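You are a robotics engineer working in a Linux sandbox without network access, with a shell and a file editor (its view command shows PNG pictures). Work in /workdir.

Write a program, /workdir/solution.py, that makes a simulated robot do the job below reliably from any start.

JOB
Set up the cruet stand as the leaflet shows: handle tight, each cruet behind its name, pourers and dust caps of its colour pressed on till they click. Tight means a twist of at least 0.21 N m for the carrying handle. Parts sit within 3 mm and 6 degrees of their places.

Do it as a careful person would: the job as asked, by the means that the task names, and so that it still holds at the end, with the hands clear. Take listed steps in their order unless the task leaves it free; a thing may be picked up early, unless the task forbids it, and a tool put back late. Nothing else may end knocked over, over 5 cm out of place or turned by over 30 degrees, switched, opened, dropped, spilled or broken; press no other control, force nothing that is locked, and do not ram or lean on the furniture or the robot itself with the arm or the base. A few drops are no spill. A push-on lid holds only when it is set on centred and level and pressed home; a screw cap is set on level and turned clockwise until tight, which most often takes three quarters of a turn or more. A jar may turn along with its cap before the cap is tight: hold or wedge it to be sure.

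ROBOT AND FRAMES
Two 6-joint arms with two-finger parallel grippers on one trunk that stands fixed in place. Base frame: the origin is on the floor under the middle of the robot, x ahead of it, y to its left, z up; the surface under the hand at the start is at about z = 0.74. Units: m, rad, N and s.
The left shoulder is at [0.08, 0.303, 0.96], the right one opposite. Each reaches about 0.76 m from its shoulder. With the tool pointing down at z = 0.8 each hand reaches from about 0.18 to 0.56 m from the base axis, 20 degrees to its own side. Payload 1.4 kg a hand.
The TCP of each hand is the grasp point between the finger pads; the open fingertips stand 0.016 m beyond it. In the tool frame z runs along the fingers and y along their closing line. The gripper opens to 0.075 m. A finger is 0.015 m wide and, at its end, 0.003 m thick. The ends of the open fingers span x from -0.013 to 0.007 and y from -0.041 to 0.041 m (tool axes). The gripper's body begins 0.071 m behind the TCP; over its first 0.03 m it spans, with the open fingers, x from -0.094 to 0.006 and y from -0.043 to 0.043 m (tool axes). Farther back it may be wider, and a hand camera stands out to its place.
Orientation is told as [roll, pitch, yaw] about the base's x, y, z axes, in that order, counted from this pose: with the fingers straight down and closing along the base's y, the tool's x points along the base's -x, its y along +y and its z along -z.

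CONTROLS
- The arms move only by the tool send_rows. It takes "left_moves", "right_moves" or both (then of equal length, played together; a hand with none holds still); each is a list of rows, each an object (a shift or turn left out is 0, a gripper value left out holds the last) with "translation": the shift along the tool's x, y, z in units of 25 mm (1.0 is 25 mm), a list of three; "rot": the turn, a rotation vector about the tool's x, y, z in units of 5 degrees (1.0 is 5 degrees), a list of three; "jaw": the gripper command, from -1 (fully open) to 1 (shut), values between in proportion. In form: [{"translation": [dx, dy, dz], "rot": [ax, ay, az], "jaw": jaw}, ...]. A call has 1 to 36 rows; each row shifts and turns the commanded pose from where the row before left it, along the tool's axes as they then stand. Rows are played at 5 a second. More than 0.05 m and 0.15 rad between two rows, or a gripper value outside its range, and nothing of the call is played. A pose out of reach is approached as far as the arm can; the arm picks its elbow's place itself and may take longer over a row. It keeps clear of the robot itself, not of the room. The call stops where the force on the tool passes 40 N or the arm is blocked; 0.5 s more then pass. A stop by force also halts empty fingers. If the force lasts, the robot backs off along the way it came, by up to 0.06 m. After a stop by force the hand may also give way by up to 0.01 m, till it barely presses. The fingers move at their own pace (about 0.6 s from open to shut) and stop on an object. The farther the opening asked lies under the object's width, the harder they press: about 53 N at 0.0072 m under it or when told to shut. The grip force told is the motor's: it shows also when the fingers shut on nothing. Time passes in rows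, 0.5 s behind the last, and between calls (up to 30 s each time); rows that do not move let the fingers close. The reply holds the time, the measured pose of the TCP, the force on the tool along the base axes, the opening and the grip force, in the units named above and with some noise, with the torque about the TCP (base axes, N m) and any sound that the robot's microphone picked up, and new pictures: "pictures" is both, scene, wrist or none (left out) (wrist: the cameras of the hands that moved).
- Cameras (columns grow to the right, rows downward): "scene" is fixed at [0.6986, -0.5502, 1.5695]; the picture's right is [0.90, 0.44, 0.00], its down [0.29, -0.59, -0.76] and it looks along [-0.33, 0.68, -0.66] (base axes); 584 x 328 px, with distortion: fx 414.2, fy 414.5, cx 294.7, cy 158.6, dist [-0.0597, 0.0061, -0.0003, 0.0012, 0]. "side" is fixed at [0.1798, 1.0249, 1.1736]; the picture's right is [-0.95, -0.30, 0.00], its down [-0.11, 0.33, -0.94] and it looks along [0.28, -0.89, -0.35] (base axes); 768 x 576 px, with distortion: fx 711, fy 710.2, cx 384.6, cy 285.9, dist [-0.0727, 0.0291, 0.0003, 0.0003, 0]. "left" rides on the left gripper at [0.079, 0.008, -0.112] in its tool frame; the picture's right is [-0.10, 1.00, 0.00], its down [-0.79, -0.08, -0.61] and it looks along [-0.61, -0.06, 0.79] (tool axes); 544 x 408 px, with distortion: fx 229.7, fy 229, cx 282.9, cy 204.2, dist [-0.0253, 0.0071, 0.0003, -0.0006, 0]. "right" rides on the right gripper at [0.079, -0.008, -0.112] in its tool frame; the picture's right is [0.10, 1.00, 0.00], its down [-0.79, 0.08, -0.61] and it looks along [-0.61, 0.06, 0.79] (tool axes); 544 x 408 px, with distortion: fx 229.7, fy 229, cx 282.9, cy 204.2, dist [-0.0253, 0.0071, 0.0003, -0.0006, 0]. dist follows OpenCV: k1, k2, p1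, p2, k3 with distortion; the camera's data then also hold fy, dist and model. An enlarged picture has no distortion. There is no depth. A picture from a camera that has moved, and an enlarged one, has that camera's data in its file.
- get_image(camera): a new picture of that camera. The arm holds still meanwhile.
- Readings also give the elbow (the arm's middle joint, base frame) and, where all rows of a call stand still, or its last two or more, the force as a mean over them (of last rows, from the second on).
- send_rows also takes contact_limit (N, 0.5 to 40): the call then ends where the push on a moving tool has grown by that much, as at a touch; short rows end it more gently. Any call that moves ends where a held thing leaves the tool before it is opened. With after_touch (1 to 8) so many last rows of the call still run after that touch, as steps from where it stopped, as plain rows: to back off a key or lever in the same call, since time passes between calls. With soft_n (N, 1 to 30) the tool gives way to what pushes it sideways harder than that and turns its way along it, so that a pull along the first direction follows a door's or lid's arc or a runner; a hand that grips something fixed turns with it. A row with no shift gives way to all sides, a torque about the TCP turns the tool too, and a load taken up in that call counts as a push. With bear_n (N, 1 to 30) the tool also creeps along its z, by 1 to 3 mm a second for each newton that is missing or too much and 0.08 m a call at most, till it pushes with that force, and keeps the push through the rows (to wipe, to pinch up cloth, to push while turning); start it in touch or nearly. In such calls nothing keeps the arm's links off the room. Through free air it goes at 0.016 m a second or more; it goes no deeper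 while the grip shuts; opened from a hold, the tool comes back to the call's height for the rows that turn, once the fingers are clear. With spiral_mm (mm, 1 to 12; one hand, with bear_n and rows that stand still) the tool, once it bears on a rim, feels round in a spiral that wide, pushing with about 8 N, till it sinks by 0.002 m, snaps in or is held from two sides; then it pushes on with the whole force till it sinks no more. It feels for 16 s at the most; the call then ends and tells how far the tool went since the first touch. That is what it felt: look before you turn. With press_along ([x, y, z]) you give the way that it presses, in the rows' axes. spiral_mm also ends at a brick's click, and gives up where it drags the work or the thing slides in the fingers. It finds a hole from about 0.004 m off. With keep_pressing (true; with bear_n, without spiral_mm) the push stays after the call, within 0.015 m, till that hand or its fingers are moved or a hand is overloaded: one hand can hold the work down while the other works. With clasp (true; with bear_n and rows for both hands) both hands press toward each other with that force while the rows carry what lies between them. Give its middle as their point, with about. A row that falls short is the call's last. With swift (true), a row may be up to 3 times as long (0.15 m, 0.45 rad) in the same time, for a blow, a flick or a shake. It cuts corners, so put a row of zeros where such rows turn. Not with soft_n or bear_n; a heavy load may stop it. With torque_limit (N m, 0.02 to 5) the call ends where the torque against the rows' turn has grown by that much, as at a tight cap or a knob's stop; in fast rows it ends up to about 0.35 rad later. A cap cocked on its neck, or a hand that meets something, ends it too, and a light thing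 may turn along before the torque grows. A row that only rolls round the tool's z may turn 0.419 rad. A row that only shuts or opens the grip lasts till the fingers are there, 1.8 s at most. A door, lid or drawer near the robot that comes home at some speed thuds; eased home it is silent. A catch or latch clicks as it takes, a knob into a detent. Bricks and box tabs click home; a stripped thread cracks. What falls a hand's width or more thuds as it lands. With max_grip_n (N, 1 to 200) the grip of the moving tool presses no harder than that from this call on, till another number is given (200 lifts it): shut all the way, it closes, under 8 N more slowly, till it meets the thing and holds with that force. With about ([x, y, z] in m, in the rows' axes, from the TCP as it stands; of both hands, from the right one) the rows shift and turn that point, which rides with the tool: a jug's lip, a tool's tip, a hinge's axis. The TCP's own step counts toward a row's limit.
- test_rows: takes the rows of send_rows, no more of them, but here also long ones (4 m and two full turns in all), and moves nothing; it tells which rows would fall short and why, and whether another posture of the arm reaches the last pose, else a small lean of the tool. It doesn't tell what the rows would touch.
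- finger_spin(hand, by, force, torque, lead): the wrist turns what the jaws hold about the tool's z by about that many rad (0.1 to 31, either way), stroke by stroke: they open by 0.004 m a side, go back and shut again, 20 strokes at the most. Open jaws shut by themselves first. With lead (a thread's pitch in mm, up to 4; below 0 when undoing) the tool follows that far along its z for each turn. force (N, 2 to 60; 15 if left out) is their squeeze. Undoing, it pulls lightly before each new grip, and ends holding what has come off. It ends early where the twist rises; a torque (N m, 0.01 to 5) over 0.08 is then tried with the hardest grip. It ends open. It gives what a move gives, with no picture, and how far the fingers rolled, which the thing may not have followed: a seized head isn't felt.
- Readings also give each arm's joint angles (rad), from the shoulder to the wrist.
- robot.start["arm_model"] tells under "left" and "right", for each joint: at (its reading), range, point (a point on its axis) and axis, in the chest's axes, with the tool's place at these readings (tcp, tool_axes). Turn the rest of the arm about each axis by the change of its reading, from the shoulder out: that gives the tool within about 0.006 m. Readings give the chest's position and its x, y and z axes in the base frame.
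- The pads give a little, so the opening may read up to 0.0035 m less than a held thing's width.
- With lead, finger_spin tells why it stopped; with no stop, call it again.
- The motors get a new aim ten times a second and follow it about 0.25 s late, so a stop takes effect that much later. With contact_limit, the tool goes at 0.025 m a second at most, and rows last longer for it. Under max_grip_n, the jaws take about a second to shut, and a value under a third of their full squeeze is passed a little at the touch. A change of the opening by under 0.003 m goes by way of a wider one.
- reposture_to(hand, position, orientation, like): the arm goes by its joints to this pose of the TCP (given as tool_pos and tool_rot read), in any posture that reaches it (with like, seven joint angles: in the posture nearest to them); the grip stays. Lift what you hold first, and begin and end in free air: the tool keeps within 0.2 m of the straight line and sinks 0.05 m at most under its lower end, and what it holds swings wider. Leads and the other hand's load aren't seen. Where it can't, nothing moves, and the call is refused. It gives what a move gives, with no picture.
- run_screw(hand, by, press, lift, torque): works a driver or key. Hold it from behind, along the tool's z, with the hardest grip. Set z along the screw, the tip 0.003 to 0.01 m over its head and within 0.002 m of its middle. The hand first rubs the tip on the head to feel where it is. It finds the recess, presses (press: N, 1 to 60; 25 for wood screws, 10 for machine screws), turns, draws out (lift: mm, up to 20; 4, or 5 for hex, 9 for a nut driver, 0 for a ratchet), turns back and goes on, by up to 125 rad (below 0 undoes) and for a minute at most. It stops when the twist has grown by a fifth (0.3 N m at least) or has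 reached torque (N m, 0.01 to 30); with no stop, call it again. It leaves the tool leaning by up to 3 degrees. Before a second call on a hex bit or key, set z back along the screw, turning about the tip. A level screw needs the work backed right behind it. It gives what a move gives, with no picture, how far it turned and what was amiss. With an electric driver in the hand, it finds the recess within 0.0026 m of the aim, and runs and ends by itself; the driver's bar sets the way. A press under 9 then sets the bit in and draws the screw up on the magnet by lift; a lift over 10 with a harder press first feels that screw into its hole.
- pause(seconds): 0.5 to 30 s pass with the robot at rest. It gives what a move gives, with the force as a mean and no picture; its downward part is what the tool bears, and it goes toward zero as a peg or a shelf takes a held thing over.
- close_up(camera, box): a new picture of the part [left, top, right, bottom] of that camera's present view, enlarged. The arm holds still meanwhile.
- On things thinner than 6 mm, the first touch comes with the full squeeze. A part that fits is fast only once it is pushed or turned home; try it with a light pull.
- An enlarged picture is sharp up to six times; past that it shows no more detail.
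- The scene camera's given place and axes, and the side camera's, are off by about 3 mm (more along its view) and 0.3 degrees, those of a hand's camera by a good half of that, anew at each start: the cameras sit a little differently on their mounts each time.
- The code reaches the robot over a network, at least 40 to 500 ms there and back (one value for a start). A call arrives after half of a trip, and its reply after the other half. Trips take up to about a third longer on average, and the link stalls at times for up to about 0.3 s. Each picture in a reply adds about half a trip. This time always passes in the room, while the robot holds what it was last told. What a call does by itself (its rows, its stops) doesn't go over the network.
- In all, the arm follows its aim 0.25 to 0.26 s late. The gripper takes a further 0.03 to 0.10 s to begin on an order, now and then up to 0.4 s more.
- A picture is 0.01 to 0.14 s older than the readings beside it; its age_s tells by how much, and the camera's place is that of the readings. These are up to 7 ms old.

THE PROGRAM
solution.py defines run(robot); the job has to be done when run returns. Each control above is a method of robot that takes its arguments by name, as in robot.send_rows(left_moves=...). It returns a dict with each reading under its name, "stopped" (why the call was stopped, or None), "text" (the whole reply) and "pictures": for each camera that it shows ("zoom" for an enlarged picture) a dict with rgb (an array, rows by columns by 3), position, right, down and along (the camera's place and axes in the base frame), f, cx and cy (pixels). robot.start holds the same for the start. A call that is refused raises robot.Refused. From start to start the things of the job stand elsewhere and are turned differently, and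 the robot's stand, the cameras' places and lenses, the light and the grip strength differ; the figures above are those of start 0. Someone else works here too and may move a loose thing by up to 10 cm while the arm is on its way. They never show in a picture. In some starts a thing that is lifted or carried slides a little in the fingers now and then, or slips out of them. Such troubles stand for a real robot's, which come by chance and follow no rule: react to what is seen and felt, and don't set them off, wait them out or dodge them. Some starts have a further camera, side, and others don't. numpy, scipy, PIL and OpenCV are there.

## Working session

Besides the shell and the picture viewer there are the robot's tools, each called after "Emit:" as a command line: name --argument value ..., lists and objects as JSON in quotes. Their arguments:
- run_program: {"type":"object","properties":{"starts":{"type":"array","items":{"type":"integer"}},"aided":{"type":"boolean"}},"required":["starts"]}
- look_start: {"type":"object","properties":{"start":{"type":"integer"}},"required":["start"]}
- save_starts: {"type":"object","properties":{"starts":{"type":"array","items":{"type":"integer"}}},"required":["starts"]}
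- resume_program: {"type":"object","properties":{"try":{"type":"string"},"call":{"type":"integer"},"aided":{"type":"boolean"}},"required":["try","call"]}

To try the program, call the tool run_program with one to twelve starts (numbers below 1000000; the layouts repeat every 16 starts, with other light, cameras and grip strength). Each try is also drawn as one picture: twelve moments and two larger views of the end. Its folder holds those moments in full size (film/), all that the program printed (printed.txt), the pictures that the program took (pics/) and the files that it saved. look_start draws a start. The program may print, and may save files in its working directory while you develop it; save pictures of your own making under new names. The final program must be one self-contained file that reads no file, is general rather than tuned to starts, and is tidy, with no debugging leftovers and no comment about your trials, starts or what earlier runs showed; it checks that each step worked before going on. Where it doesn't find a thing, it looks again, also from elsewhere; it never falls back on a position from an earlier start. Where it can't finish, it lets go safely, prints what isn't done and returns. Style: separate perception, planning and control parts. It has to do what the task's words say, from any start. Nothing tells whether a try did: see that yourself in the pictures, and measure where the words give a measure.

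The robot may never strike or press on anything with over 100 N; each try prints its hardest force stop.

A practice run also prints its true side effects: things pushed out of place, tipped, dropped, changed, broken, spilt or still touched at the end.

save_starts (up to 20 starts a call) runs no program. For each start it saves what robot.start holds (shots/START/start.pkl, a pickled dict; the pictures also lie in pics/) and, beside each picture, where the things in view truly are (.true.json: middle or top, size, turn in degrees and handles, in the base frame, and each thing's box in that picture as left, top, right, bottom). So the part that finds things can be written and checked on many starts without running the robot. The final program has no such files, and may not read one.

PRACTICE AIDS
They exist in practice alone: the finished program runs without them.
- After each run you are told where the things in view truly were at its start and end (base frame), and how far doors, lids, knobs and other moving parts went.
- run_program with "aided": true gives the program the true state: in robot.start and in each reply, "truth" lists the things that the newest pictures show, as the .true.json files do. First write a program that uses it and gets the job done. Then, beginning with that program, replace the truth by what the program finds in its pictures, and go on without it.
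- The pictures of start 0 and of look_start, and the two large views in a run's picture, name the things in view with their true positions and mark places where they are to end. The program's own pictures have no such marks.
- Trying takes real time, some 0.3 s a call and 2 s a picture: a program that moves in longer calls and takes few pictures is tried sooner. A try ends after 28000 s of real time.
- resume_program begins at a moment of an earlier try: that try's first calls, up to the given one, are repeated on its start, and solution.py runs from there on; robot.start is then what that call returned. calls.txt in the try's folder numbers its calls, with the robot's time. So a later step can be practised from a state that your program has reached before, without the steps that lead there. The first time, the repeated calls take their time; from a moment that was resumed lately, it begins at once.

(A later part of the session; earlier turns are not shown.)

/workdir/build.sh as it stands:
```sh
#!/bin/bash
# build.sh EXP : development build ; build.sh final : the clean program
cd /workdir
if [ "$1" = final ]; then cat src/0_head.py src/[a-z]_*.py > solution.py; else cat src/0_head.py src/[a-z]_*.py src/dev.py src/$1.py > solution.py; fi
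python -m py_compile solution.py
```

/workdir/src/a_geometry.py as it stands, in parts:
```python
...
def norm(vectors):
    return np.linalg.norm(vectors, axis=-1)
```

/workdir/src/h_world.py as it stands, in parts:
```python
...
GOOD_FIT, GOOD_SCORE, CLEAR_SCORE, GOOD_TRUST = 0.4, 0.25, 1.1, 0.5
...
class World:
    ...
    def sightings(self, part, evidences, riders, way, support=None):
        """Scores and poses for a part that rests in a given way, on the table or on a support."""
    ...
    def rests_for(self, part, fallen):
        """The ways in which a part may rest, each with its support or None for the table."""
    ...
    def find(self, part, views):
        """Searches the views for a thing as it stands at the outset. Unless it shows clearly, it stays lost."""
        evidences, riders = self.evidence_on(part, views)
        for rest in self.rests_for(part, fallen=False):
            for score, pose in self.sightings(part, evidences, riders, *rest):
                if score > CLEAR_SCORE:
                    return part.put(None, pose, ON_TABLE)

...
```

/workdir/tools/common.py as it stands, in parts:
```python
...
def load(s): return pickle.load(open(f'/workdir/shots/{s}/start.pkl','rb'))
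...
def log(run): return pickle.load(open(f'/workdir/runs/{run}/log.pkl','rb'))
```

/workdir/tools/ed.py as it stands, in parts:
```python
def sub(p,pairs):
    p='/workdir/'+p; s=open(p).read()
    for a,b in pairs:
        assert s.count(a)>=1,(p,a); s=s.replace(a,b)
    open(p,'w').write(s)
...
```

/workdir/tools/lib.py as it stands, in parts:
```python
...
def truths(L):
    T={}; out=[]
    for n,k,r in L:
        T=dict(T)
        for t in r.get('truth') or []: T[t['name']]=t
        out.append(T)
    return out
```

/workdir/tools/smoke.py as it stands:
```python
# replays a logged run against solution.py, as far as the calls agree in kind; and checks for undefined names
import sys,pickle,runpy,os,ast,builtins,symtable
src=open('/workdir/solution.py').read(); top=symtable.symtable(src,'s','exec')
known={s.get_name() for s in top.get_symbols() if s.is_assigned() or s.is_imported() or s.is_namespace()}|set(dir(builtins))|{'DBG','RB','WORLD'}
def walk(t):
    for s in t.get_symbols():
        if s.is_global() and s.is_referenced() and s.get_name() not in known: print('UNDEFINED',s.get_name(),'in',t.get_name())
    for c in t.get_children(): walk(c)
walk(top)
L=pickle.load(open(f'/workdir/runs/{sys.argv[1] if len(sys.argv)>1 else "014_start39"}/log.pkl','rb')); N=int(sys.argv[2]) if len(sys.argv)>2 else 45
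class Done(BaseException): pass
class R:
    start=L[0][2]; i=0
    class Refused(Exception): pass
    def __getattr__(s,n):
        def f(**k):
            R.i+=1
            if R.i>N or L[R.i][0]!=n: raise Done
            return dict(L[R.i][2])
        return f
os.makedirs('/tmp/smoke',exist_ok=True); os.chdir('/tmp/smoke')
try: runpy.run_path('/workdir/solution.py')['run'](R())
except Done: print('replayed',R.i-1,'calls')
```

```bash
cd /workdir; cat src/m_job.py src/n_run.py
```

```text
# ======================================================================================
# The job: taking each part and seating it
# ======================================================================================

ROUNDS, TRIES, MAX_STROKES = 3, 12, 40
FREE_TWIST, SEATED_TWIST, STEADY_TWIST, TIGHT_TWIST = 0.17, 0.25, 0.39, 0.45
CLICK_FORCE, NO_PUSH, DRIFT = 19, np.zeros(6), 1.3 * MM


class Job(Scout):
    """The worker is the hand that is at a part or holds it, and that part is the work."""

    def __init__(self, world):
        super().__init__(world)
        self.worker = self.work = self.last_grasp = None

    def tool_for(self, part, seat, height):
        return seat.target(part, height) @ inverse(part.local)

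    def pick(self, part, transfer):
        hand, (grasp, part.width, play) = transfer.hand, transfer.grip
        self.make_way(hand.other, [part.pose @ grasp, *transfer.onward])
        hand.grip(part.width + play)
        self.travel(hand, plan_overlook(self.room(hand), backed_off(part.pose @ grasp, HOVER)))
        self.check_places(hand)
        self.worker, self.work, self.last_grasp = hand, part, (hand, part.pose @ grasp)
        self.travel(hand, backed_off(part.pose @ grasp, HOVER))
        self.approach(hand, part, grasp, HOVER, 0.015)
        self.approach(hand, part, grasp, 0.015, 0.0)
        part.origin, seated = part.pose, self.world.seats[part].engages(part)
        unsquared = step_between(inverse(grasp), inverse(hand.tool.pose) @ part.pose) * (1, 0, 1, 0, 1, 0)
        self.close_on(hand, part)
        part.attach(hand.tool, nudged(inverse(grasp), unsquared), spread((1.5, 0.7, 1.5), (1, 2.5, 1)))
        hand.load, hand.sounds, part.fast = part, '', False
        if not seated:
            self.lift(hand, part)

    def approach(self, hand, part, grasp, start, end):
        """Measures the part and moves the open fingers straight toward it, from one distance to another."""
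        part.loosen(spread((2, 2, 0.1), (0.1, 0.1, 1)) if lean_of(part.pose) < 0.5 else spread((2, 2, 0.5), 2))
        if not self.world.sees(hand, part):
            part.lost = True
            raise Setback('the %s is not where it was' % part.name)
        goal = part.pose @ grasp
        if not hand.settle(backed_off(goal, start), GRIP_POINT, 4 * MM, 6 * MM, 3 * DEG):
            raise Setback('the %s hand does not get in line with the %s' % (hand.name, part.name))
        hand.move(backed_off(goal, end + 0.002), 0.01)
        if hand.leans:
            raise Setback('the %s arm touches something' % hand.name)
        hand.settle(backed_off(goal, end), GRIP_POINT, 1.5 * MM, 1.5 * MM, 1.5 * DEG, tries=3)

    def lift(self, hand, part):
        """Raises the part off its rest and sees that it has come along."""
        taken = part.local
        hand.move(raised(hand.tool.pose, part.kind.lift), 0.005)
        if not hand.grips(part) or not self.world.track([hand], [part], part.skin)[part]:
            raise Slip('the %s does not show in the hand' % part.name)
        slide = part.local @ inverse(taken)
        if norm(carry(slide, GRIP_POINT) - GRIP_POINT) > part.kind.slack:
            raise Slip('the %s has slid in the fingers' % part.name)

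    def close_on(self, hand, part):
        hand.grip(0)
        if not hand.grips(part):
            part.lost = True
            raise Setback('the fingers did not close on the %s' % part.name)

    def watch(self, eyes, part, seat):
        """Measures a part against its seat."""
        world = self.world
        guard = world.parts['guard']
        stand = [world.base, guard] if guard.rides_on(world.base) else [world.base]
        points = np.vstack([part.skin, seat.mouth + 0.016 * np.array(list(product((-1, 1), repeat=3)))])
        seen = world.track(eyes, list(dict.fromkeys([part, seat.host, *stand])), points)
        if not seen[part] and part.parent is seat.host:
            part.lost = True
        hosts = stand if seat.host is world.base else [seat.host]
        if not seen[part] or len(eyes) > 1 and not any(seen[host] for host in hosts):
            raise Setback('the %s or its seat does not show where it should' % part.name)

    def bring_over(self, hand, part, seat):
        """Holds the part over its seat, with the other hand's camera watching from the side."""
        for _ in range(3):
            held = part.local
            sides, _, cost = best_side(hand, part, part.grip, seat, self.world.others(part))
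            if not np.isfinite(cost):
                raise Setback('there is no room to seat the %s' % part.name)
            at_seat = seat.pose @ sides @ inverse(held)
            self.make_way(hand.other, at_seat)
            self.travel(hand, raised(at_seat[0], seat.depth + LEAD_IN))
            self.try_travel(hand.other, plan_lookout(hand.other, seat, self.world.others(), at_seat))
            self.watch([hand, hand.other], part, seat)
            if span(hand, at_seat[0], seat.pose @ sides[0] @ inverse(part.local)) < 0.015:
                return

    def descend(self, hand, part, seat, height):
        """Lowers the part to a height over its seat, working it loose where it sticks."""
        for _ in range(4):
            hand.move(self.tool_for(part, seat, height), 0.004, pushes=NO_PUSH)
            if seat.height(part) < height + 0.012:
                return
            hand.relax()
            hand.wiggle(part.position, 2, 6 * DEG)
            self.confirm_entry(hand, part, seat)
        raise Setback('the %s sticks' % part.name)

    def enter(self, hand, part, seat, level):
        """Gets the part's lower end past a level at which the way to its seat narrows. A sinking arm drifts outward,
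        so the aim lies a little inward. A part that lands on the rim is worked toward the middle."""
        plunge, lead = min(0.006, 0.6 * level), DRIFT * unit((hand.root.position - seat.mouth) * (1, 1, 0))
        passed = lambda: seat.height(part) < level - 0.65 * plunge
        tip = lambda: carry(part.local, seat.tip)
        over = lambda height: shifted(self.tool_for(part, seat, height), lead)
        if seat.height(part) > level + 0.03:
            self.descend(hand, part, seat, level + 0.009)
        for _ in range(4):
            hand.settle(over(level + 0.007), tip(), 1.5 * MM, 2.5 * MM, tries=2)
            self.watch([hand, hand.other], part, seat)
            hand.settle(over(level + 0.003), tip(), 0.7 * MM, 1.5 * MM, 1.3 * DEG)
            hand.nudge(over(level - plunge), tip(), wrist=False, rows=3, pushes=NO_PUSH)
            if not passed():
                hand.press(carry(part.pose, seat.tip), 3)
            if not passed():
                self.watch([hand, hand.other], part, seat)
                lead = limited(lead + 0.6 * seat.way_in(part), 3 * MM)
            for sway in (1.5, 2.0, 2.5):
                if not passed():
                    hand.press(carry(part.pose, seat.tip), 3, sway, limited(seat.way_in(part) / (2 * MM), 1.2))
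            if passed() and not seat.engages(part):
                self.watch([hand, hand.other], part, seat)
            if passed() and seat.engages(part):
                return
            hand.move(raised(hand.tool.pose, level + 0.007 - seat.height(part)), 0.005)
        raise Setback('the %s does not go in' % part.name)

    def confirm_entry(self, hand, part, seat):
        self.watch([hand, hand.other], part, seat)
        if not seat.engages(part):
            hand.move(raised(hand.tool.pose, max(seat.depth + 0.007 - seat.height(part), 0)), 0.005)
            raise Setback('the %s is not on its seat' % part.name)

    def bed(self, hand, part, seat):
        """Lowers the part and works it down to the bottom."""
        for force, sway in ((4, 0), (3, 0), (4, 3), (6, 3), (9, 3.5)):
            hand.move(self.tool_for(part, seat, 0), 0.004, pushes=NO_PUSH)
            if (force, sway) != (4, 0):
                hand.wiggle(part.position, force, (3 if part.kind.symmetry else 9) * DEG)
            hand.press(part.position, force, sway)
            if seat.height(part) < 0.004 or force == 9:
                self.confirm_entry(hand, part, seat)
                if seat.height(part) < 1.2 * MM:
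                    break

    def click(self, hand, part, seat):
        """Presses until the part clicks. One that has clicked before takes the hardest push in silence."""
        hand.move(self.tool_for(part, seat, 0), 0.004, pushes=NO_PUSH)
        borne = 0
        for force, sway in ((8, 0), (13, 0), (18, 2), (24, 3)):
            if 'snap' not in hand.sounds:
                borne = hand.press(part.position, force, sway)
        if 'snap' not in hand.sounds:
            self.confirm_entry(hand, part, seat)
        part.fast = 'snap' in hand.sounds or borne > CLICK_FORCE and seat.height(part) < 1.5 * MM
        if part.fast:
            hand.load = None
            part.put(seat.host, seat.target(part, 0), spread(0.7, 1.5))

    def screw(self, hand, part, seat):
        """Runs the handle down its thread, stroke by stroke, and tightens it."""
        start_height = (THREAD_START - HANDLE_SEAT) * MM
        hand.move(self.tool_for(part, seat, min(start_height, seat.height(part))), 0.004, pushes=NO_PUSH)
        hand.press(part.position, 4)
        self.confirm_entry(hand, part, seat)
        grasp = part.grip.pose
        sides, stroke, _ = best_side(hand, part, part.grip, seat, self.world.others(part))
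        facing, hand.load = (seat.pose @ sides[0])[:3, :3], None
        part.put(seat.host, raised(seat.pose, min(start_height, seat.height(part))), spread((0.3, 0.3, 1), 0.5))
        start = lambda: pose_of(part.position, facing) @ grasp
        for count in range(MAX_STROKES):
            if abs(heading_of(hand, start()) - heading_of(hand, hand.tool.pose)) > 12 * DEG:
                self.swing_back(hand, part, start())
                part.loosen(spread((0, 0, 0.4), 0))
                seat.host.loosen(spread((1, 1, 0), (0, 0, 1)))
                if count % 2:
                    self.watch([hand.other, hand], part, seat)
                hand.settle(start(), GRIP_POINT, 1.2 * MM, 1.5 * MM, 1.5 * DEG, tries=3)
                self.close_on(hand, part)
            if self.turn(hand, part, max(stroke, 40 * DEG), 4, torque_limit=SEATED_TWIST) and self.tighten(hand, part):
                seat.host.loosen(spread((3, 3, 0), (0, 0, 5)))
                part.loosen(spread((0, 0, 1), 0))
                part.fast = True
                return
        raise Setback('the handle does not come tight')

    def swing_back(self, hand, part, start):
        hand.relax()
        hand.grip(part.width + RELEASE_PLAY)
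        back = heading_of(hand, hand.tool.pose) - heading_of(hand, start)
        angles = np.linspace(back, 0, int(abs(back) / 0.11) + 2)[1:]
        hand.drive(hand.angles_for(np.array([turned_about(part.position, angle, start) for angle in angles])))

    def turn(self, hand, part, angle, force, **limit):
        """Turns the gripped handle clockwise while pressing on it; tells whether the twist stopped that."""
        angles = np.linspace(0, -angle, int(angle / (5 * DEG)) + 2)[1:]
        path = hand.angles_for(np.array([turned_about(part.position, angle, hand.tool.pose) for angle in angles]))
        with stopping_at('torque'):
            hand.drive(path, (0, 0, -force, 0, 0, 0), part.position, **limit)
            return False
        return True

    def tighten(self, hand, part):
        """Turns on in small steps until the twist shows that the handle is tight, or that it still runs free."""
        twists = []
        for angle in (4.9, 4.9, 4.9, 5.5, 6, 7, 8):
            self.turn(hand, part, angle * DEG, 8)
            twists.append(hand.twist(part.position))
            if twists[-1] > TIGHT_TWIST or len(twists) > 2 and min(twists[-3:]) > STEADY_TWIST:
                return True
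            if len(twists) > 2 and twists[-1] < FREE_TWIST:
                return False
        return np.median(twists[-3:]) > STEADY_TWIST

    def let_go(self, hand, part, host):
        hand.relax()
        if hand.load is part:
            part.put(host, part.pose, spread(1, 1.5))
        hand.load = self.worker = None
        hand.grip(min(part.width + RELEASE_PLAY, MAX_OPENING))
        hand.move(backed_off(hand.tool.pose, HOVER), 0.008)

    def insert(self, hand, part, seat):
        if not seat.engages(part):
            self.bring_over(hand, part, seat)
        for level in seat.levels:
            if seat.height(part) > level - 0.003 or not seat.engages(part):
                self.enter(hand, part, seat, level)
        (self.screw if seat.screwed else self.click if seat.clicks else self.bed)(hand, part, seat)
        self.let_go(hand, part, seat.host)
        self.watch([hand, hand.other], part, seat)

    def set_down(self, hand, part, pose):
        """Puts the held part down in a free place."""
        if norm((part.position - pose[:3, 3])[:2]) > 0.015 or norm(part.pose[:3, 2] - pose[:3, 2]) > 0.4:
            spot = spare_seat(self.world.base, pose)
            goal = placing(0, hand, part.grip, part, spot, self.world.others(part)).onward[0]
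            self.make_way(hand.other, [goal])
            self.travel(hand, raised(goal, part.kind.lift))
            self.world.track([hand], [part], part.skin)
        pose = pose @ spin(yaw_of(inverse(pose) @ part.pose))
        goal, rise = pose @ inverse(part.local), part.position[2] - pose[2, 3]
        if rise > 0.006:
            hand.settle(raised(goal, rise), part.local[:3, 3], MM, 3 * MM, 2 * DEG, tries=4)
            hand.move(goal, 0.004, pushes=NO_PUSH)
        hand.press(hand.tool.position, 1.5)
        self.let_go(hand, part, None)
        part.lost = True

    def take(self, part, seat):
        """Picks a part up for its seat; if it lies awkwardly for that, it is first put down better."""
        world, others = self.world, self.world.others(part)
        ways = seatings(world.hands, part, seat, others)
        if not ways:
            raise Impasse('there is no room to seat the %s' % part.name)
        direct = plan_transfer(part, part.pose, ways, others)
        if not np.isfinite(direct.cost):
            spots = spare_spots(part, others, world.table, self.rng)
            detour, spot = plan_detour(world.hands, part, ways, world.base, others, spots)
            if spot is None:
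                raise Impasse('the %s cannot be reached' % part.name)
            self.pick(part, detour)
            self.set_down(detour.hand, part, spot)
            raise Setback('the %s has been put down anew' % part.name)
        self.pick(part, direct)

    def recover(self, put_back):
        """Frees the worker, unless it still holds its part and is to try again."""
        hand, part = self.worker, self.work
        if hand is None:
            return
        seat = self.world.seats[part]
        if hand.load is not None and not hand.grips(part):
            part.attach(None, part.pose, FALLEN)
            part.lost, hand.load = True, None
        if hand.load is None:
            self.let_go(hand, part, None)
        elif seat.engages(part) and (put_back or seat.guide is not None):
            self.let_go(hand, part, seat.host)
            part.lost = True
        elif put_back:
            self.set_down(hand, part, part.origin)
        else:
            hand.relax()

    def mount(self, part):
        """Brings a part home, whatever state it is in."""
        seat, failures, impasses, put_back = self.world.seats[part], 0, 0, False
        self.searched.clear()
        for tried in range(TRIES + 1):
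            if self.worker is None and seat.holds(part, snugly=tried in (1, 2)) or impasses > 2:
                return
            try:
                self.recover(put_back or tried == TRIES or self.work is not part)
                if failures or part.lost:
                    self.look_round()
                if tried == TRIES or part.lost or seat.host.lost:
                    return
                if not seat.holds(part, snugly=True):
                    if self.worker is None:
                        self.take(part, seat)
                    self.insert(self.worker, part, seat)
            except Impasse as impasse:
                print('%s: %s' % (part.name, impasse))
                self.go_to_stations(STATIONS[impasses])
                impasses, part.lost = impasses + 1, True
            except Setback as setback:
                print('%s: %s' % (part.name, setback))
                failures += 1
                put_back = isinstance(setback, Slip) or failures % 3 == 0
                if self.worker is not None and not isinstance(setback, Slip):
                    part.failed_grasps.append(self.last_grasp)

    def withdraw(self):
        """Puts down whatever is still held, where it came from or else in a spare spot, and frees the hand."""
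        for _ in range(5):
            try:
                return self.recover(put_back=True)
            except Setback as setback:
                print('%s: %s' % (self.work.name, setback))
                for spot in spare_spots(self.work, self.world.others(self.work), self.world.table, self.rng)[:1]:
                    self.work.origin = spot

    def inspect(self):
        """Draws both hands back and measures the whole stand; gives the parts that are not home."""
        world = self.world
        self.go_to_stations(STATIONS[0])
        mounted = [part for part in world.others() if part.rides_on(world.base)]
        if mounted:
            points = np.vstack([part.skin for part in (world.base, *mounted)])
            for part, seen in world.track(world.eyes, [world.base, *mounted], points).items():
                part.lost = seen is False
        return [part for part, seat in world.seats.items() if not seat.holds(part)]

    def assemble(self):
        """Goes through the leaflet's steps in their order, as far as they succeed."""
        for part, seat in self.world.seats.items():
            try:
                self.mount(part)
            finally:
                self.withdraw()
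            if not seat.holds(part):
                return


def connect(robot):
    belief = Belief()
    left, right = Hand(robot, belief, 'left'), Hand(robot, belief, 'right')
    left.other, right.other = right, left
    fixed_eyes = [Eye(robot, belief, name) for name in ('scene', 'side') if name in robot.start['pictures']]
    return World(belief, [left, right], fixed_eyes)


def run(robot):
    job = Job(connect(robot))
    for _ in range(ROUNDS):
        try:
            if not job.surveyed:
                job.survey()
            job.assemble()
            if not job.inspect():
                break
        except (Setback, ArithmeticError, LookupError, ValueError) as trouble:
            print('The round was cut short: %s.' % trouble)
    undone = [part.name for part, seat in job.world.seats.items() if not seat.holds(part)]
    print('Not done: %s.' % ', '.join(undone) if undone else 'The cruet stand is set up.')
```

```bash
cd /workdir/tools; cat > /tmp/x.py <<'EOF'
from ed import *
sub('src/h_world.py',[("""        for rest in self.rests_for(part, fallen=False):
            for score, pose in self.sightings(part, evidences, riders, *rest):
                if score > CLEAR_SCORE:
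""","""        for way, support in self.rests_for(part, fallen=False):
            for score, pose in self.sightings(part, evidences, riders, way, support):
                if score > CLEAR_SCORE or support is not None:
"""),("""        \"\"\"Searches the views for a thing as it stands at the outset. Unless it shows clearly, it stays lost.\"\"\"
""","""        \"\"\"Searches the views for a thing as it stands at the outset. On the open table it has to show clearly.\"\"\"
""")])
EOF
PYTHONPATH=. python /tmp/x.py; cd ..; sed -n 158,170p src/h_world.py; ./build.sh full && python tools/smoke.py; cat src/g_search.py | sed -n 1,130p
```

```text
            elif way != 'lying' or fallen:
                yield way, None
                yield from ((way, support) for support in supports if support is not part and not support.lost)

    def find(self, part, views):
        """Searches the views for a thing as it stands at the outset. On the open table it has to show clearly."""
        evidences, riders = self.evidence_on(part, views)
        for way, support in self.rests_for(part, fallen=False):
            for score, pose in self.sightings(part, evidences, riders, way, support):
                if score > CLEAR_SCORE or support is not None:
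                    return part.put(None, pose, ON_TABLE)

    def find_leaflets(self, views):
replayed 46 calls


# ======================================================================================
# Perception: searching wide views for a thing
# ======================================================================================

SEARCH_AREA = np.array([[0.08, -0.75], [0.92, 0.75]])


def template(view, bodies):
    """Points that the bodies would show and points just beside them, with surfaces and signed weights."""
    corners = view.project(np.vstack([carry(pose, shape.skin) for shape, pose in bodies]))
    low, high = np.clip([corners.min(axis=0), corners.max(axis=0)], -view.size, 2 * view.size)
    step = max(np.sqrt(np.prod(high - low) / 600), 0.8)
    gap = max(1.5, 2 / step)
    ticks = [np.arange(a - 2 * gap * step, b + 2 * gap * step, step) for a, b in zip(low, high)]
    pixels = np.stack(np.meshgrid(*ticks), axis=-1)
    depth, surface = cast_rays(view, pixels, bodies)
    if np.isinf(depth).all():
        return np.zeros((0, 3)), np.zeros(0, int), np.zeros(0)
    distance, nearest = distance_transform_edt(np.isinf(depth), return_indices=True)
    depth, surface = depth[tuple(nearest)], surface[tuple(nearest)]
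    points = view.pose[:3, 3] + view.rays(pixels) * depth[..., None]
    groups, beside = [], (distance > 0.7 * gap) & (distance <= 2 * gap)
    for region, count, total in ((distance == 0, 130, 1), (beside, 70, -1)):
        chosen = np.flatnonzero(region)
        chosen = chosen[np.linspace(0, len(chosen) - 1, min(count, len(chosen))).astype(int)]
        surfaces = surface.ravel()[chosen]
        weights = np.bincount(surfaces)[surfaces] ** -0.5
        groups.append((points.reshape(-1, 3)[chosen], surfaces, total * weights / weights.sum()))
    return tuple(np.concatenate(column) for column in zip(*groups))


class Evidence:
    """What a wide view shows beyond the table and the known bodies.
    spill_cost: how much a thing's colour just outside its outline counts against it."""

    spill_cost = 2

    def __init__(self, view, known):
        self.view, self.charts = view, {}
        depth, surface = cast_rays(view, view.coarse_pixels(2), known)
        self.depth = np.minimum(view.enlarged(depth), view.blind)
        self.explained = view.surface_map(SURFACE['table'])
        for shown in np.unique(surface):
            region = view.enlarged(cv2.dilate(np.uint8(surface == shown), np.ones((3, 3))))
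            self.explained = np.maximum(self.explained, region * view.surface_map(shown))

    def chart(self, surface):
        """How much better the surface explains each pixel than what is known does."""
        if surface not in self.charts:
            self.charts[surface] = self.view.surface_map(surface) - self.explained
        return self.charts[surface]

    def lookup(self, points):
        """The points' pixels (row, column) and whether they are in plain sight."""
        local = carry(inverse(self.view.pose), points)
        pixels = self.view.centre + self.view.f * local[..., :2] / np.maximum(local[..., 2:], 0.01)
        columns, rows = np.moveaxis(np.clip(pixels + 0.5, 0, self.view.size - 1).astype(int), -1, 0)
        in_front = (local[..., 2] > 0.03) & (local[..., 2] < self.depth[rows, columns] + 0.004)
        return rows, columns, self.view.shows(pixels) & in_front

    def promise(self, surface, points, size):
        """How much a patch of the surface of about that size (m) stands out at each point."""
        blur = np.clip(size / self.view.pixel_size(points.mean(axis=0)), 1, 20)
        near, far = (cv2.GaussianBlur(np.maximum(self.chart(surface), 0), (0, 0), k * blur) for k in (1, 3))
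        rows, columns, seen = self.lookup(points)
        return seen * np.maximum(near - 0.8 * far, 0)[rows, columns]

    def matches(self, bodies, shifts):
        """For each shift of the bodies: how much their colours show within their outline, and just outside it."""
        points, surfaces, weights = template(self.view, bodies)
        rows, columns, seen = self.lookup(points + shifts[:, None])
        values = np.zeros(seen.shape, np.float32)
        for surface in np.unique(surfaces):
            group = surfaces == surface
            values[:, group] = self.chart(surface)[rows[:, group], columns[:, group]]
        return (values * seen) @ np.maximum(weights, 0), np.maximum(values * seen, 0) @ np.maximum(-weights, 0)

    def scores(self, bodies, shifts):
        """For each shift of the bodies, from -1 (bare table) to 1: how plainly the view shows them there."""
        inside, outside = self.matches(bodies, shifts)
        return inside - self.spill_cost * outside


class PrintEvidence(Evidence):
    """Evidence for a leaflet. Its blank sides look like the walls, so only print counts for it."""

    spill_cost = 1

    def __init__(self, view, known):
        super().__init__(view, known)
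        printed = view.print_map()
        self.charts[SURFACE['paper']] = printed - np.maximum(self.explained, 0.5 * (1 - printed))
        self.charts[SURFACE['marble side']] = -view.surface_map(SURFACE['table'])


def grid(low, high, step):
    """Points that fill a box; given only x and y, they lie at height 0."""
    ticks = [np.arange(a, b + 1e-9, step) for a, b in zip(low, high)] + [[0.0]]
    return np.stack(np.meshgrid(*ticks[:3]), axis=-1).reshape(-1, 3)


def best_first(results):
    return sorted(results, key=lambda result: -result[0])


def search(evidences, kind, rest, area=SEARCH_AREA, riders=()):
    """The best scores in the area, each with its pose, for a thing that rests in a given way.

    rest is its pose with its middle over the origin; riders are the shapes on it with their poses in its frame."""
    step = max(0.12 * kind.shape.radius, 3 * MM)
    first, last = kind.facing if lean_of(rest) < 0.5 else (0, 2 * np.pi)
    yaws = np.arange(first, last + 1e-6, 15 * DEG)

    def best_of(places, yaws, chosen):
        centre, found = places.mean(axis=0), []
        for yaw in yaws:
            pose = pose_of(centre, rot_z(yaw)) @ rest
            bodies = [(kind.shape, pose)] + [(shape, pose @ local) for shape, local in riders]
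            scores = sum(evidences[index].scores(bodies, places - centre) for index in chosen)
            found.append((scores.max(), tuple(places[scores.argmax()]), yaw))
        return max(found)

    places = grid(*area, step)
    marks = places + UP * carry(rest, kind.mark)[2]
    promises = np.array([evidence.promise(kind.key, marks, 2 * step) for evidence in evidences])
    promise = promises.sum(axis=0)
    cells = np.unique(np.floor(places / max(0.12, 8 * step)), axis=0, return_inverse=True)[1].ravel()
    likely = promise >= 0.15 * promise.max()
```

Emit:
run_program --starts '[219,147,94,122,115,222]' --aided true

```text
start 219: the program ran to its end; ended at 702 s after 507 calls; force stops 0; side effects: none; picture: runs/032_start219/film.png
truly, at the start (base frame, m): marble base middle [0.468, 0.048, 0.787], turned 91.0 degrees; walnut guard middle [0.285, 0.141, 0.746], turned -67.0 degrees; oil cruet middle [0.377, 0.278, 0.804], turned -112.0 degrees; vinegar cruet middle [0.305, 0.415, 0.804], turned -133.0 degrees; carrying handle middle [0.454, -0.244, 0.806], turned -86.0 degrees; green pourer middle [0.449, -0.185, 0.783], turned -86.0 degrees; green dust cap middle [0.305, -0.069, 0.751], turned -125.0 degrees; red pourer middle [0.445, -0.127, 0.783], turned -86.0 degrees; red dust cap middle [0.369, -0.024, 0.751], turned -139.0 degrees; long dark slat middle [0.275, -0.498, 0.749], turned -90.0 degrees; green name slat middle [0.33, -0.498, 0.749], turned -90.0 degrees; long dark slat middle [0.385, -0.498, 0.749], turned -90.0 degrees; long dark slat middle [0.44, -0.498, 0.749], turned -90.0 degrees; long pale slat middle [0.495, -0.498, 0.749], turned -90.0 degrees; floor board middle [0.275, -0.723, 0.747], turned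 -90.0 degrees; floor board middle [0.337, -0.723, 0.747], turned -90.0 degrees
truly, at the end (base frame, m): marble base middle [0.468, 0.048, 0.787], turned 92.0 degrees; walnut guard middle [0.459, 0.048, 0.816], turned -89.0 degrees; oil cruet middle [0.459, 0.001, 0.82], turned -100.0 degrees; vinegar cruet middle [0.458, 0.095, 0.82], turned 70.0 degrees; carrying handle middle [0.459, 0.048, 0.882], turned -28.0 degrees; green pourer middle [0.459, 0.001, 0.899], turned -2.0 degrees; green dust cap middle [0.459, 0.001, 0.927], turned 177.0 degrees; red pourer middle [0.458, 0.095, 0.899], turned -122.0 degrees; red dust cap middle [0.458, 0.095, 0.927], turned -21.0 degrees; peg block middle [0.448, -0.185, 0.754], turned -85.0 degrees; long dark slat middle [0.275, -0.498, 0.749], turned -90.0 degrees; green name slat middle [0.33, -0.498, 0.749], turned -90.0 degrees; long dark slat middle [0.385, -0.498, 0.749], turned -90.0 degrees; long dark slat middle [0.44, -0.498, 0.749], turned -90.0 degrees; long pale slat middle [0.495, -0.498, 0.749], turned -90.0 degrees
The cruet stand is set up.

start 147: the program ran to its end; ended at 656 s after 480 calls; force stops 0; side effects: none; picture: runs/032_start147/film.png
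truly, at the start (base frame, m): marble base middle [0.492, 0.035, 0.787], turned 84.0 degrees; walnut guard middle [0.367, 0.075, 0.746], turned 75.0 degrees; oil cruet middle [0.658, 0.215, 0.804], turned 160.0 degrees; vinegar cruet middle [0.567, 0.243, 0.804], turned -116.0 degrees; carrying handle middle [0.529, -0.28, 0.806], turned -101.0 degrees; green pourer middle [0.54, -0.221, 0.783], turned -101.0 degrees; green dust cap middle [0.432, -0.083, 0.751], turned -87.0 degrees; red pourer middle [0.55, -0.164, 0.783], turned -101.0 degrees; red dust cap middle [0.345, -0.215, 0.751], turned -130.0 degrees; peg block middle [0.539, -0.223, 0.754], turned -101.0 degrees; long dark slat middle [0.325, -0.548, 0.749], turned -90.0 degrees; green name slat middle [0.38, -0.548, 0.749], turned -90.0 degrees; long dark slat middle [0.435, -0.548, 0.749], turned -90.0 degrees; leaflet middle [0.717, -0.096, 0.873], turned -92.0 degrees; long dark slat middle [0.49, -0.548, 0.749], turned -90.0 degrees
truly, at the end (base frame, m): marble base middle [0.491, 0.036, 0.787], turned 83.0 degrees; walnut guard middle [0.483, 0.037, 0.816], turned 84.0 degrees; oil cruet middle [0.477, -0.011, 0.82], turned -168.0 degrees; vinegar cruet middle [0.487, 0.084, 0.82], turned 160.0 degrees; carrying handle middle [0.482, 0.037, 0.882], turned -40.0 degrees; green pourer middle [0.477, -0.011, 0.899], turned -19.0 degrees; green dust cap middle [0.477, -0.011, 0.927], turned -94.0 degrees; red pourer middle [0.487, 0.084, 0.899], turned -98.0 degrees; red dust cap middle [0.487, 0.084, 0.927], turned -66.0 degrees; peg block middle [0.538, -0.223, 0.754], turned -101.0 degrees; long dark slat middle [0.325, -0.548, 0.749], turned -90.0 degrees; green name slat middle [0.38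, -0.548, 0.749], turned -90.0 degrees
The cruet stand is set up.

start 94: the program ran to its end; ended at 699 s after 514 calls; force stops 0; side effects: none; picture: runs/032_start94/film.png
truly, at the start (base frame, m): marble base middle [0.54, 0.034, 0.787], turned 92.0 degrees; walnut guard middle [0.322, -0.115, 0.746], turned -135.0 degrees; oil cruet middle [0.706, 0.101, 0.804], turned -152.0 degrees; vinegar cruet middle [0.748, 0.227, 0.804], turned -21.0 degrees; carrying handle middle [0.392, -0.248, 0.806], turned -132.0 degrees; green pourer middle [0.432, -0.204, 0.783], turned -132.0 degrees; green dust cap middle [0.359, 0.006, 0.751], turned -119.0 degrees; red pourer middle [0.471, -0.16, 0.783], turned -132.0 degrees; red dust cap middle [0.408, -0.131, 0.751], turned -121.0 degrees; leaflet middle [0.331, -0.643, 0.873], turned -135.0 degrees; long pale slat middle [0.21, -0.49, 0.749], turned -135.0 degrees; long dark slat middle [0.249, -0.529, 0.749], turned -135.0 degrees; long dark slat middle [0.171, -0.451, 0.749], turned -135.0 degrees; long dark slat middle [0.132, -0.412, 0.749], turned -135.0 degrees; green name slat middle [0.093, -0.373, 0.749], turned -135.0 degrees; long dark slat middle [0.054, -0.334, 0.749], turned -135.0 degrees
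truly, at the end (base frame, m): marble base middle [0.54, 0.034, 0.787], turned 92.0 degrees; walnut guard middle [0.531, 0.033, 0.816], turned -88.0 degrees; oil cruet middle [0.533, -0.013, 0.82], turned -101.0 degrees; vinegar cruet middle [0.529, 0.081, 0.82], turned -97.0 degrees; carrying handle middle [0.531, 0.033, 0.882], turned -47.0 degrees; green pourer middle [0.533, -0.013, 0.899], turned -71.0 degrees; green dust cap middle [0.533, -0.013, 0.927], turned -68.0 degrees; red pourer middle [0.529, 0.081, 0.899], turned -149.0 degrees; red dust cap middle [0.529, 0.081, 0.927], turned 173.0 degrees; peg block middle [0.428, -0.203, 0.754], turned -132.0 degrees; long dark slat middle [0.132, -0.412, 0.749], turned -135.0 degrees; green name slat middle [0.093, -0.373, 0.749], turned -135.0 degrees; long dark slat middle [0.171, -0.451, 0.749], turned -135.0 degrees; long dark slat middle [0.054, -0.334, 0.749], turned -135.0 degrees; long pale slat middle [0.21, -0.49, 0.749], turned -135.0 degrees; long dark slat middle [0.249, -0.529, 0.749], turned -135.0 degrees
The cruet stand is set up.

start 122: the program ran to its end; ended at 902 s after 541 calls; force stops 0; side effects: none; picture: runs/032_start122/film.png
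truly, at the start (base frame, m): marble base middle [0.462, 0.058, 0.787], turned 131.0 degrees; walnut guard middle [0.297, 0.221, 0.746], turned -89.0 degrees; oil cruet middle [0.424, 0.249, 0.804], turned -30.0 degrees; vinegar cruet middle [0.548, 0.351, 0.804], turned 78.0 degrees; carrying handle middle [0.441, -0.233, 0.806], turned -89.0 degrees; green pourer middle [0.439, -0.173, 0.783], turned -89.0 degrees; green dust cap middle [0.298, -0.045, 0.751], turned -43.0 degrees; red pourer middle [0.438, -0.115, 0.783], turned -89.0 degrees; red dust cap middle [0.497, -0.136, 0.751], turned -1.0 degrees; long dark slat middle [0.275, -0.498, 0.749], turned -90.0 degrees; green name slat middle [0.33, -0.498, 0.749], turned -90.0 degrees; long dark slat middle [0.385, -0.498, 0.749], turned -90.0 degrees; long dark slat middle [0.44, -0.498, 0.749], turned -90.0 degrees; long pale slat middle [0.495, -0.498, 0.749], turned -90.0 degrees; floor board middle [0.275, -0.723, 0.747], turned -90.0 degrees; floor board middle [0.337, -0.723, 0.747], turned -90.0 degrees
truly, at the end (base frame, m): marble base middle [0.462, 0.058, 0.787], turned 131.0 degrees; walnut guard middle [0.455, 0.053, 0.816], turned -49.0 degrees; oil cruet middle [0.485, 0.018, 0.82], turned 18.0 degrees; vinegar cruet middle [0.424, 0.087, 0.82], turned 29.0 degrees; carrying handle middle [0.455, 0.052, 0.882], turned -27.0 degrees; green pourer middle [0.485, 0.018, 0.899], turned 0.0 degrees; green dust cap middle [0.485, 0.018, 0.927], turned 9.0 degrees; red pourer middle [0.424, 0.087, 0.899], turned -78.0 degrees; red dust cap middle [0.424, 0.087, 0.927], turned 51.0 degrees; peg block middle [0.438, -0.175, 0.754], turned -88.0 degrees; long dark slat middle [0.275, -0.498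, 0.749], turned -90.0 degrees; green name slat middle [0.33, -0.498, 0.749], turned -90.0 degrees; long dark slat middle [0.385, -0.498, 0.749], turned -90.0 degrees; long dark slat middle [0.44, -0.498, 0.749], turned -90.0 degrees; long pale slat middle [0.495, -0.498, 0.749], turned -90.0 degrees
The cruet stand is set up.

start 115: the program ran to its end; ended at 729 s after 501 calls; force stops 0; side effects: none; picture: runs/032_start115/film.png
truly, at the start (base frame, m): marble base middle [0.492, 0.035, 0.787], turned 84.0 degrees; walnut guard middle [0.367, 0.075, 0.746], turned 75.0 degrees; oil cruet middle [0.658, 0.215, 0.804], turned 160.0 degrees; vinegar cruet middle [0.567, 0.243, 0.804], turned -116.0 degrees; carrying handle middle [0.529, -0.28, 0.806], turned -101.0 degrees; green pourer middle [0.54, -0.221, 0.783], turned -101.0 degrees; green dust cap middle [0.432, -0.083, 0.751], turned -87.0 degrees; red pourer middle [0.55, -0.164, 0.783], turned -101.0 degrees; red dust cap middle [0.345, -0.215, 0.751], turned -130.0 degrees; peg block middle [0.539, -0.223, 0.754], turned -101.0 degrees; leaflet middle [0.717, -0.096, 0.873], turned -92.0 degrees
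truly, at the end (base frame, m): marble base middle [0.492, 0.035, 0.787], turned 84.0 degrees; walnut guard middle [0.483, 0.037, 0.816], turned 83.0 degrees; oil cruet middle [0.478, -0.01, 0.82], turned -179.0 degrees; vinegar cruet middle [0.488, 0.083, 0.82], turned 157.0 degrees; carrying handle middle [0.483, 0.036, 0.882], turned -39.0 degrees; green pourer middle [0.478, -0.01, 0.899], turned -20.0 degrees; green dust cap middle [0.478, -0.01, 0.927], turned -94.0 degrees; red pourer middle [0.488, 0.083, 0.899], turned -137.0 degrees; red dust cap middle [0.488, 0.083, 0.927], turned -146.0 degrees; peg block middle [0.538, -0.222, 0.754], turned -100.0 degrees; long dark slat middle [0.325, -0.548, 0.749], turned -90.0 degrees; green name slat middle [0.38, -0.548, 0.749], turned -90.0 degrees
The cruet stand is set up.

start 222: the program ran to its end; ended at 914 s after 537 calls; force stops 0; side effects: none; picture: runs/032_start222/film.png
truly, at the start (base frame, m): marble base middle [0.54, 0.034, 0.787], turned 92.0 degrees; walnut guard middle [0.322, -0.115, 0.746], turned -135.0 degrees; oil cruet middle [0.706, 0.101, 0.804], turned -152.0 degrees; vinegar cruet middle [0.748, 0.227, 0.804], turned -21.0 degrees; carrying handle middle [0.392, -0.248, 0.806], turned -132.0 degrees; green pourer middle [0.432, -0.204, 0.783], turned -132.0 degrees; green dust cap middle [0.359, 0.006, 0.751], turned -119.0 degrees; red pourer middle [0.471, -0.16, 0.783], turned -132.0 degrees; red dust cap middle [0.408, -0.131, 0.751], turned -121.0 degrees; peg block middle [0.431, -0.205, 0.754], turned -132.0 degrees; green name slat middle [0.093, -0.373, 0.749], turned -135.0 degrees; long dark slat middle [0.054, -0.334, 0.749], turned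 -135.0 degrees; long dark slat middle [0.132, -0.412, 0.749], turned -135.0 degrees; long dark slat middle [0.171, -0.451, 0.749], turned -135.0 degrees; leaflet middle [0.712, -0.241, 0.873], turned -133.0 degrees; long pale slat middle [0.21, -0.49, 0.749], turned -135.0 degrees
truly, at the end (base frame, m): marble base middle [0.54, 0.034, 0.787], turned 92.0 degrees; walnut guard middle [0.531, 0.033, 0.816], turned -88.0 degrees; oil cruet middle [0.532, -0.014, 0.82], turned -100.0 degrees; vinegar cruet middle [0.529, 0.08, 0.82], turned -97.0 degrees; carrying handle middle [0.531, 0.033, 0.882], turned -47.0 degrees; green pourer middle [0.532, -0.014, 0.899], turned -72.0 degrees; green dust cap middle [0.532, -0.014, 0.927], turned -98.0 degrees; red pourer middle [0.529, 0.08, 0.899], turned -129.0 degrees; red dust cap middle [0.529, 0.08, 0.927], turned -176.0 degrees; peg block middle [0.43, -0.205, 0.754], turned -132.0 degrees; long dark slat middle [0.132, -0.412, 0.749], turned -135.0 degrees; green name slat middle [0.093, -0.373, 0.749], turned -135.0 degrees; long dark slat middle [0.171, -0.451, 0.749], turned -135.0 degrees; long dark slat middle [0.054, -0.334, 0.749], turned -135.0 degrees; long pale slat middle [0.21, -0.49, 0.749], turned -135.0 degrees; long dark slat middle [0.249, -0.529, 0.749], turned -135.0 degrees
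The cruet stand is set up.
```

```bash
cd /workdir; for s in 219 147 94 122 115 222; do echo "== $s"; cat runs/032_start$s/printed.txt | head -12; done; cat tools/d.sh; cat tools/summ.py | head -50
```

```text
== 219
The cruet stand is set up.
== 147
The cruet stand is set up.
== 94
The cruet stand is set up.
== 122
The cruet stand is set up.
== 115
The cruet stand is set up.
== 222
The cruet stand is set up.
#!/bin/bash
# d.sh RUN a b [fit] : the debug lines between two calls
awk -F'[][]' -v a=$2 -v b=$3 '$2>=a && $2<=b' /workdir/runs/$1/dbg.txt | if [ -z "$4" ]; then grep -v '   fit'; else cat; fi | cut -c1-170
import sys,glob,re
for d in sorted(glob.glob(f'/workdir/runs/{sys.argv[1]}_start*'),key=lambda d:int(d.split('start')[1])):
    try: T=open(d+'/dbg.txt').read().split('\n')
    except: continue
    print('==',d.split('/')[-1],T[-2][:8], 'strokes',sum(bool(re.search(r'turn -> \d\d',l)) for l in T),'twists',[re.search(r'twist (\S+)',l)[1] for l in T if re.search(r'turn -> \d ',l)])
    cur=''
    for l in T:
        if '=====' in l: cur=l.split('===== ')[1]
        if 'SETBACK' in l and 'torque' not in l: print('   ',cur,'|',l[:130])
        m=re.search(r'insert -> (.*?) off \[(.*?)\] turn \[(.*?)\].*TRUE \(\[(.*?)\], (\d+)',l)
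        if m:
            t=[float(x) for x in m[4].split(',')]; e=[float(x) for x in m[2].split()]
            if max(map(abs,t))>1.9 or abs(t[2]+1.2*('cruet' in m[1]))>.5 or int(m[5])>1 or abs(e[2])>.9: print('   ',l[:150])
        if 'inspect' in l and '[]' not in l: print('   ',l)
    print('    wiggles',sum('wiggle' in l for l in T))
```

```bash
cd /workdir; python tools/summ.py 032; ls runs | tail -30 | tr '\n' ' '; for s in 219 147 122 115 222; do echo "== $s"; cat runs/0{28,29,30}_start$s/printed.txt 2>/dev/null| head -12; done
```

```text
== 032_start94 [514] in strokes 15 twists ['0.13', '-0.02', '0.13', '0.33', '0.56']
    wiggles 1
== 032_start115 [501] in strokes 17 twists ['0.41', '0.44', '0.60']
    wiggles 0
== 032_start122 [541] in strokes 19 twists ['0.08', '0.09', '0.10', '0.35', '0.44', '0.51']
    wiggles 0
== 032_start147 [480] in strokes 17 twists ['0.10', '0.06', '0.04', '0.28', '0.24', '0.43', '0.52']
    wiggles 0
== 032_start219 [507] in strokes 19 twists ['0.60']
    wiggles 2
== 032_start222 [537] in strokes 16 twists ['0.04', '0.07', '0.12', '0.08', '0.12', '0.02', '0.15', '0.14', '0.10', '0.01', '0.07', '0.17', '0.13', '0.46']
    wiggles 0
029_start125 029_start126 029_start127 029_start140 029_start141 029_start142 029_start143 029_start144 029_start145 029_start147 029_start149 030_start210 030_start211 030_start212 030_start213 030_start214 030_start215 030_start216 030_start217 030_start218 030_start219 030_start222 030_start224 031_start219 032_start115 032_start122 032_start147 032_start219 032_start222 032_start94 == 219
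guard: the guard is not where it was
green cap: the fingers did not close on the green cap
The cruet stand is set up.
== 147
guard: the guard is not where it was
guard: stopped in row 5 (right hand): the held thing left the tool; the commanded pose is now the measured one
The cruet stand is set up.
== 122
red cap: the red cap is not where it was
The cruet stand is set up.
== 115
red cap: the red cap is not where it was
The cruet stand is set up.
== 222
red cap: the red cap is not where it was
The cruet stand is set up.
```

```bash
cd /workdir; cat tools/lib.py | head -40; cat > /tmp/m.py <<'EOF'
from lib import *
import pickle
for run in sys.argv[1:]:
    L=pickle.load(open(f'/workdir/runs/{run}/log.pkl','rb'))
    TT=truths(L); print(run,len(L))
    last={}
    for i,T in enumerate(TT):
        for n,t in T.items():
            c=np.array(t['centre'])
            if n in last and norm(c-last[n])>.015 and abs(c[2]-last[n][2])<.002 and c[2]<.81 and 'slat' not in n and 'board' not in n and 'leaflet' not in n: print('  ',i,n,last[n].round(3),c.round(3))
            last[n]=c
    del L,TT
EOF
cd tools; PYTHONPATH=. python /tmp/m.py 032_start122 032_start219 032_start147 032_start115 031_start219
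```

```text
from common import *
import sys,os,time
for f in sorted(glob.glob('/workdir/src/[0a-z]_*.py')): exec(compile(open(f).read(),f,'exec'))
exec(open('/workdir/src/dev.py').read())
from types import SimpleNamespace as NS
def meta(run): return pickle.load(open(f'/workdir/runs/{run}/meta.pkl','rb'))
def truths(L):
    T={}; out=[]
    for n,k,r in L:
        T=dict(T)
        for t in r.get('truth') or []: T[t['name']]=t
        out.append(T)
    return outTraceback (most recent call last):
  File "/tmp/m.py", line 1, in <module>
    from lib import *
  File "/workdir/tools/lib.py", line 1, in <module>
    from common import *
  File "/workdir/tools/common.py", line 1, in <module>
    import pickle, json, glob, numpy as np, cv2
ModuleNotFoundError: No module named 'cv2'
```

```bash
cd /workdir; ls runs/028_start122 runs/028_start122/film; ls runs/028_start122/pics | wc -l; ls runs | tr '\n' ' '; df -h /workdir | tail -1
```

```text
runs/028_start122:
calls.txt
film
film.png
pics
printed.txt
solution.py

runs/028_start122/film:
00_0s.png
01_33s.png
02_85s.png
03_111s.png
04_159s.png
05_229s.png
06_329s.png
07_461s.png
08_636s.png
09_745s.png
10_801s.png
11_890s.png
310
002_start0 003_start2 004_start2 004_start6 004_start9 005_start5 006_start2 006_start5 007_start2 007_start6 008_start2 008_start6 009_start3 009_start6 010_start16 010_start17 010_start19 010_start20 010_start21 010_start27 010_start30 010_start31 011_start1 011_start12 011_start2 011_start4 011_start7 011_start9 012_start1 012_start2 012_start4 013_start0 013_start10 013_start11 013_start13 013_start14 013_start15 013_start18 013_start3 013_start5 013_start6 013_start8 013_start9 014_start32 014_start33 014_start35 014_start36 014_start37 014_start39 014_start41 014_start42 014_start44 014_start45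 014_start46 014_start47 015_start48 015_start49 015_start50 015_start51 015_start52 015_start53 015_start54 015_start55 015_start56 015_start57 015_start58 015_start63 016_start48 016_start49 016_start50 016_start51 016_start52 016_start53 016_start54 016_start55 016_start56 016_start57 016_start58 016_start63 017_start51 017_start54 017_start56 017_start58 018_start64 018_start65 018_start66 018_start67 018_start68 018_start69 018_start70 018_start71 018_start72 018_start73 018_start74 018_start75 019_start67 019_start76 019_start77 019_start78 019_start79 019_start80 019_start83 019_start85 020_start86 020_start87 020_start88 020_start89 020_start90 021_start102 021_start91 021_start92 021_start93 021_start94 021_start95 021_start96 021_start99 025_start504 025_start506 025_start513 025_start516 025_start524 025_start528 025_start539 025_start545 025_start546 025_start550 025_start91 025_start92 026_start102 026_start44 026_start546 026_start6 026_start92 026_start94 027_start13 027_start44 027_start546 027_start57 027_start67 027_start80 027_start92 027_start94 028_start112 028_start113 028_start114 028_start115 028_start116 028_start117 028_start118 028_start119 028_start120 028_start121 028_start122 028_start123 029_start124 029_start125 029_start126 029_start127 029_start140 029_start141 029_start142 029_start143 029_start144 029_start145 029_start147 029_start149 030_start210 030_start211 030_start212 030_start213 030_start214 030_start215 030_start216 030_start217 030_start218 030_start219 030_start222 030_start224 031_start219 032_start115 032_start122 032_start147 032_start219 032_start222 032_start94 /dev/vda        252G   24G   58G  30% /
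```

View /workdir/runs/028_start122/film.png

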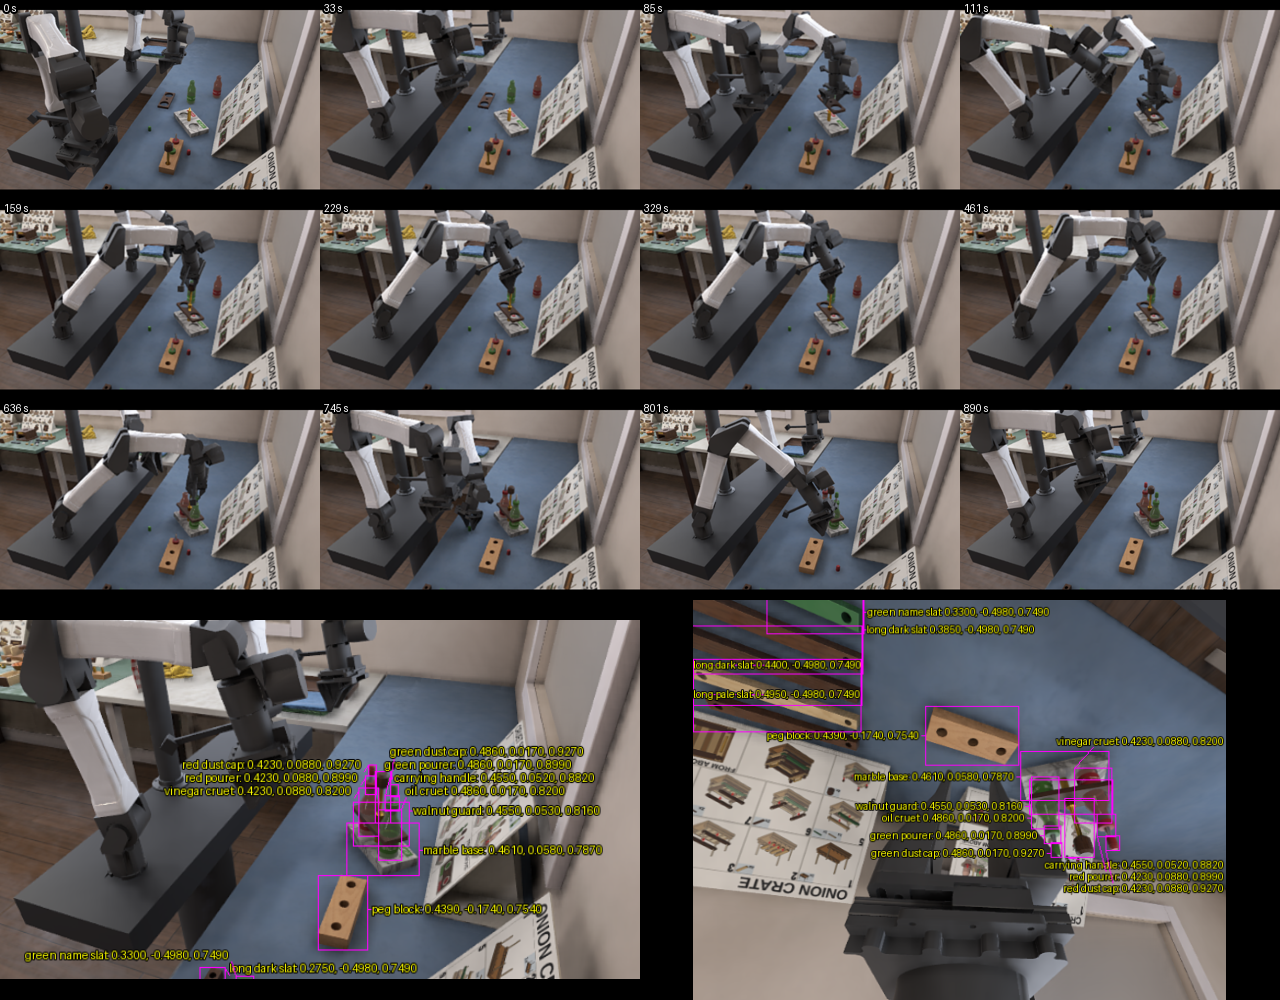

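```bash
cd /workdir; ./build.sh drops && python tools/smoke.py
```

```text
replayed 45 calls
```

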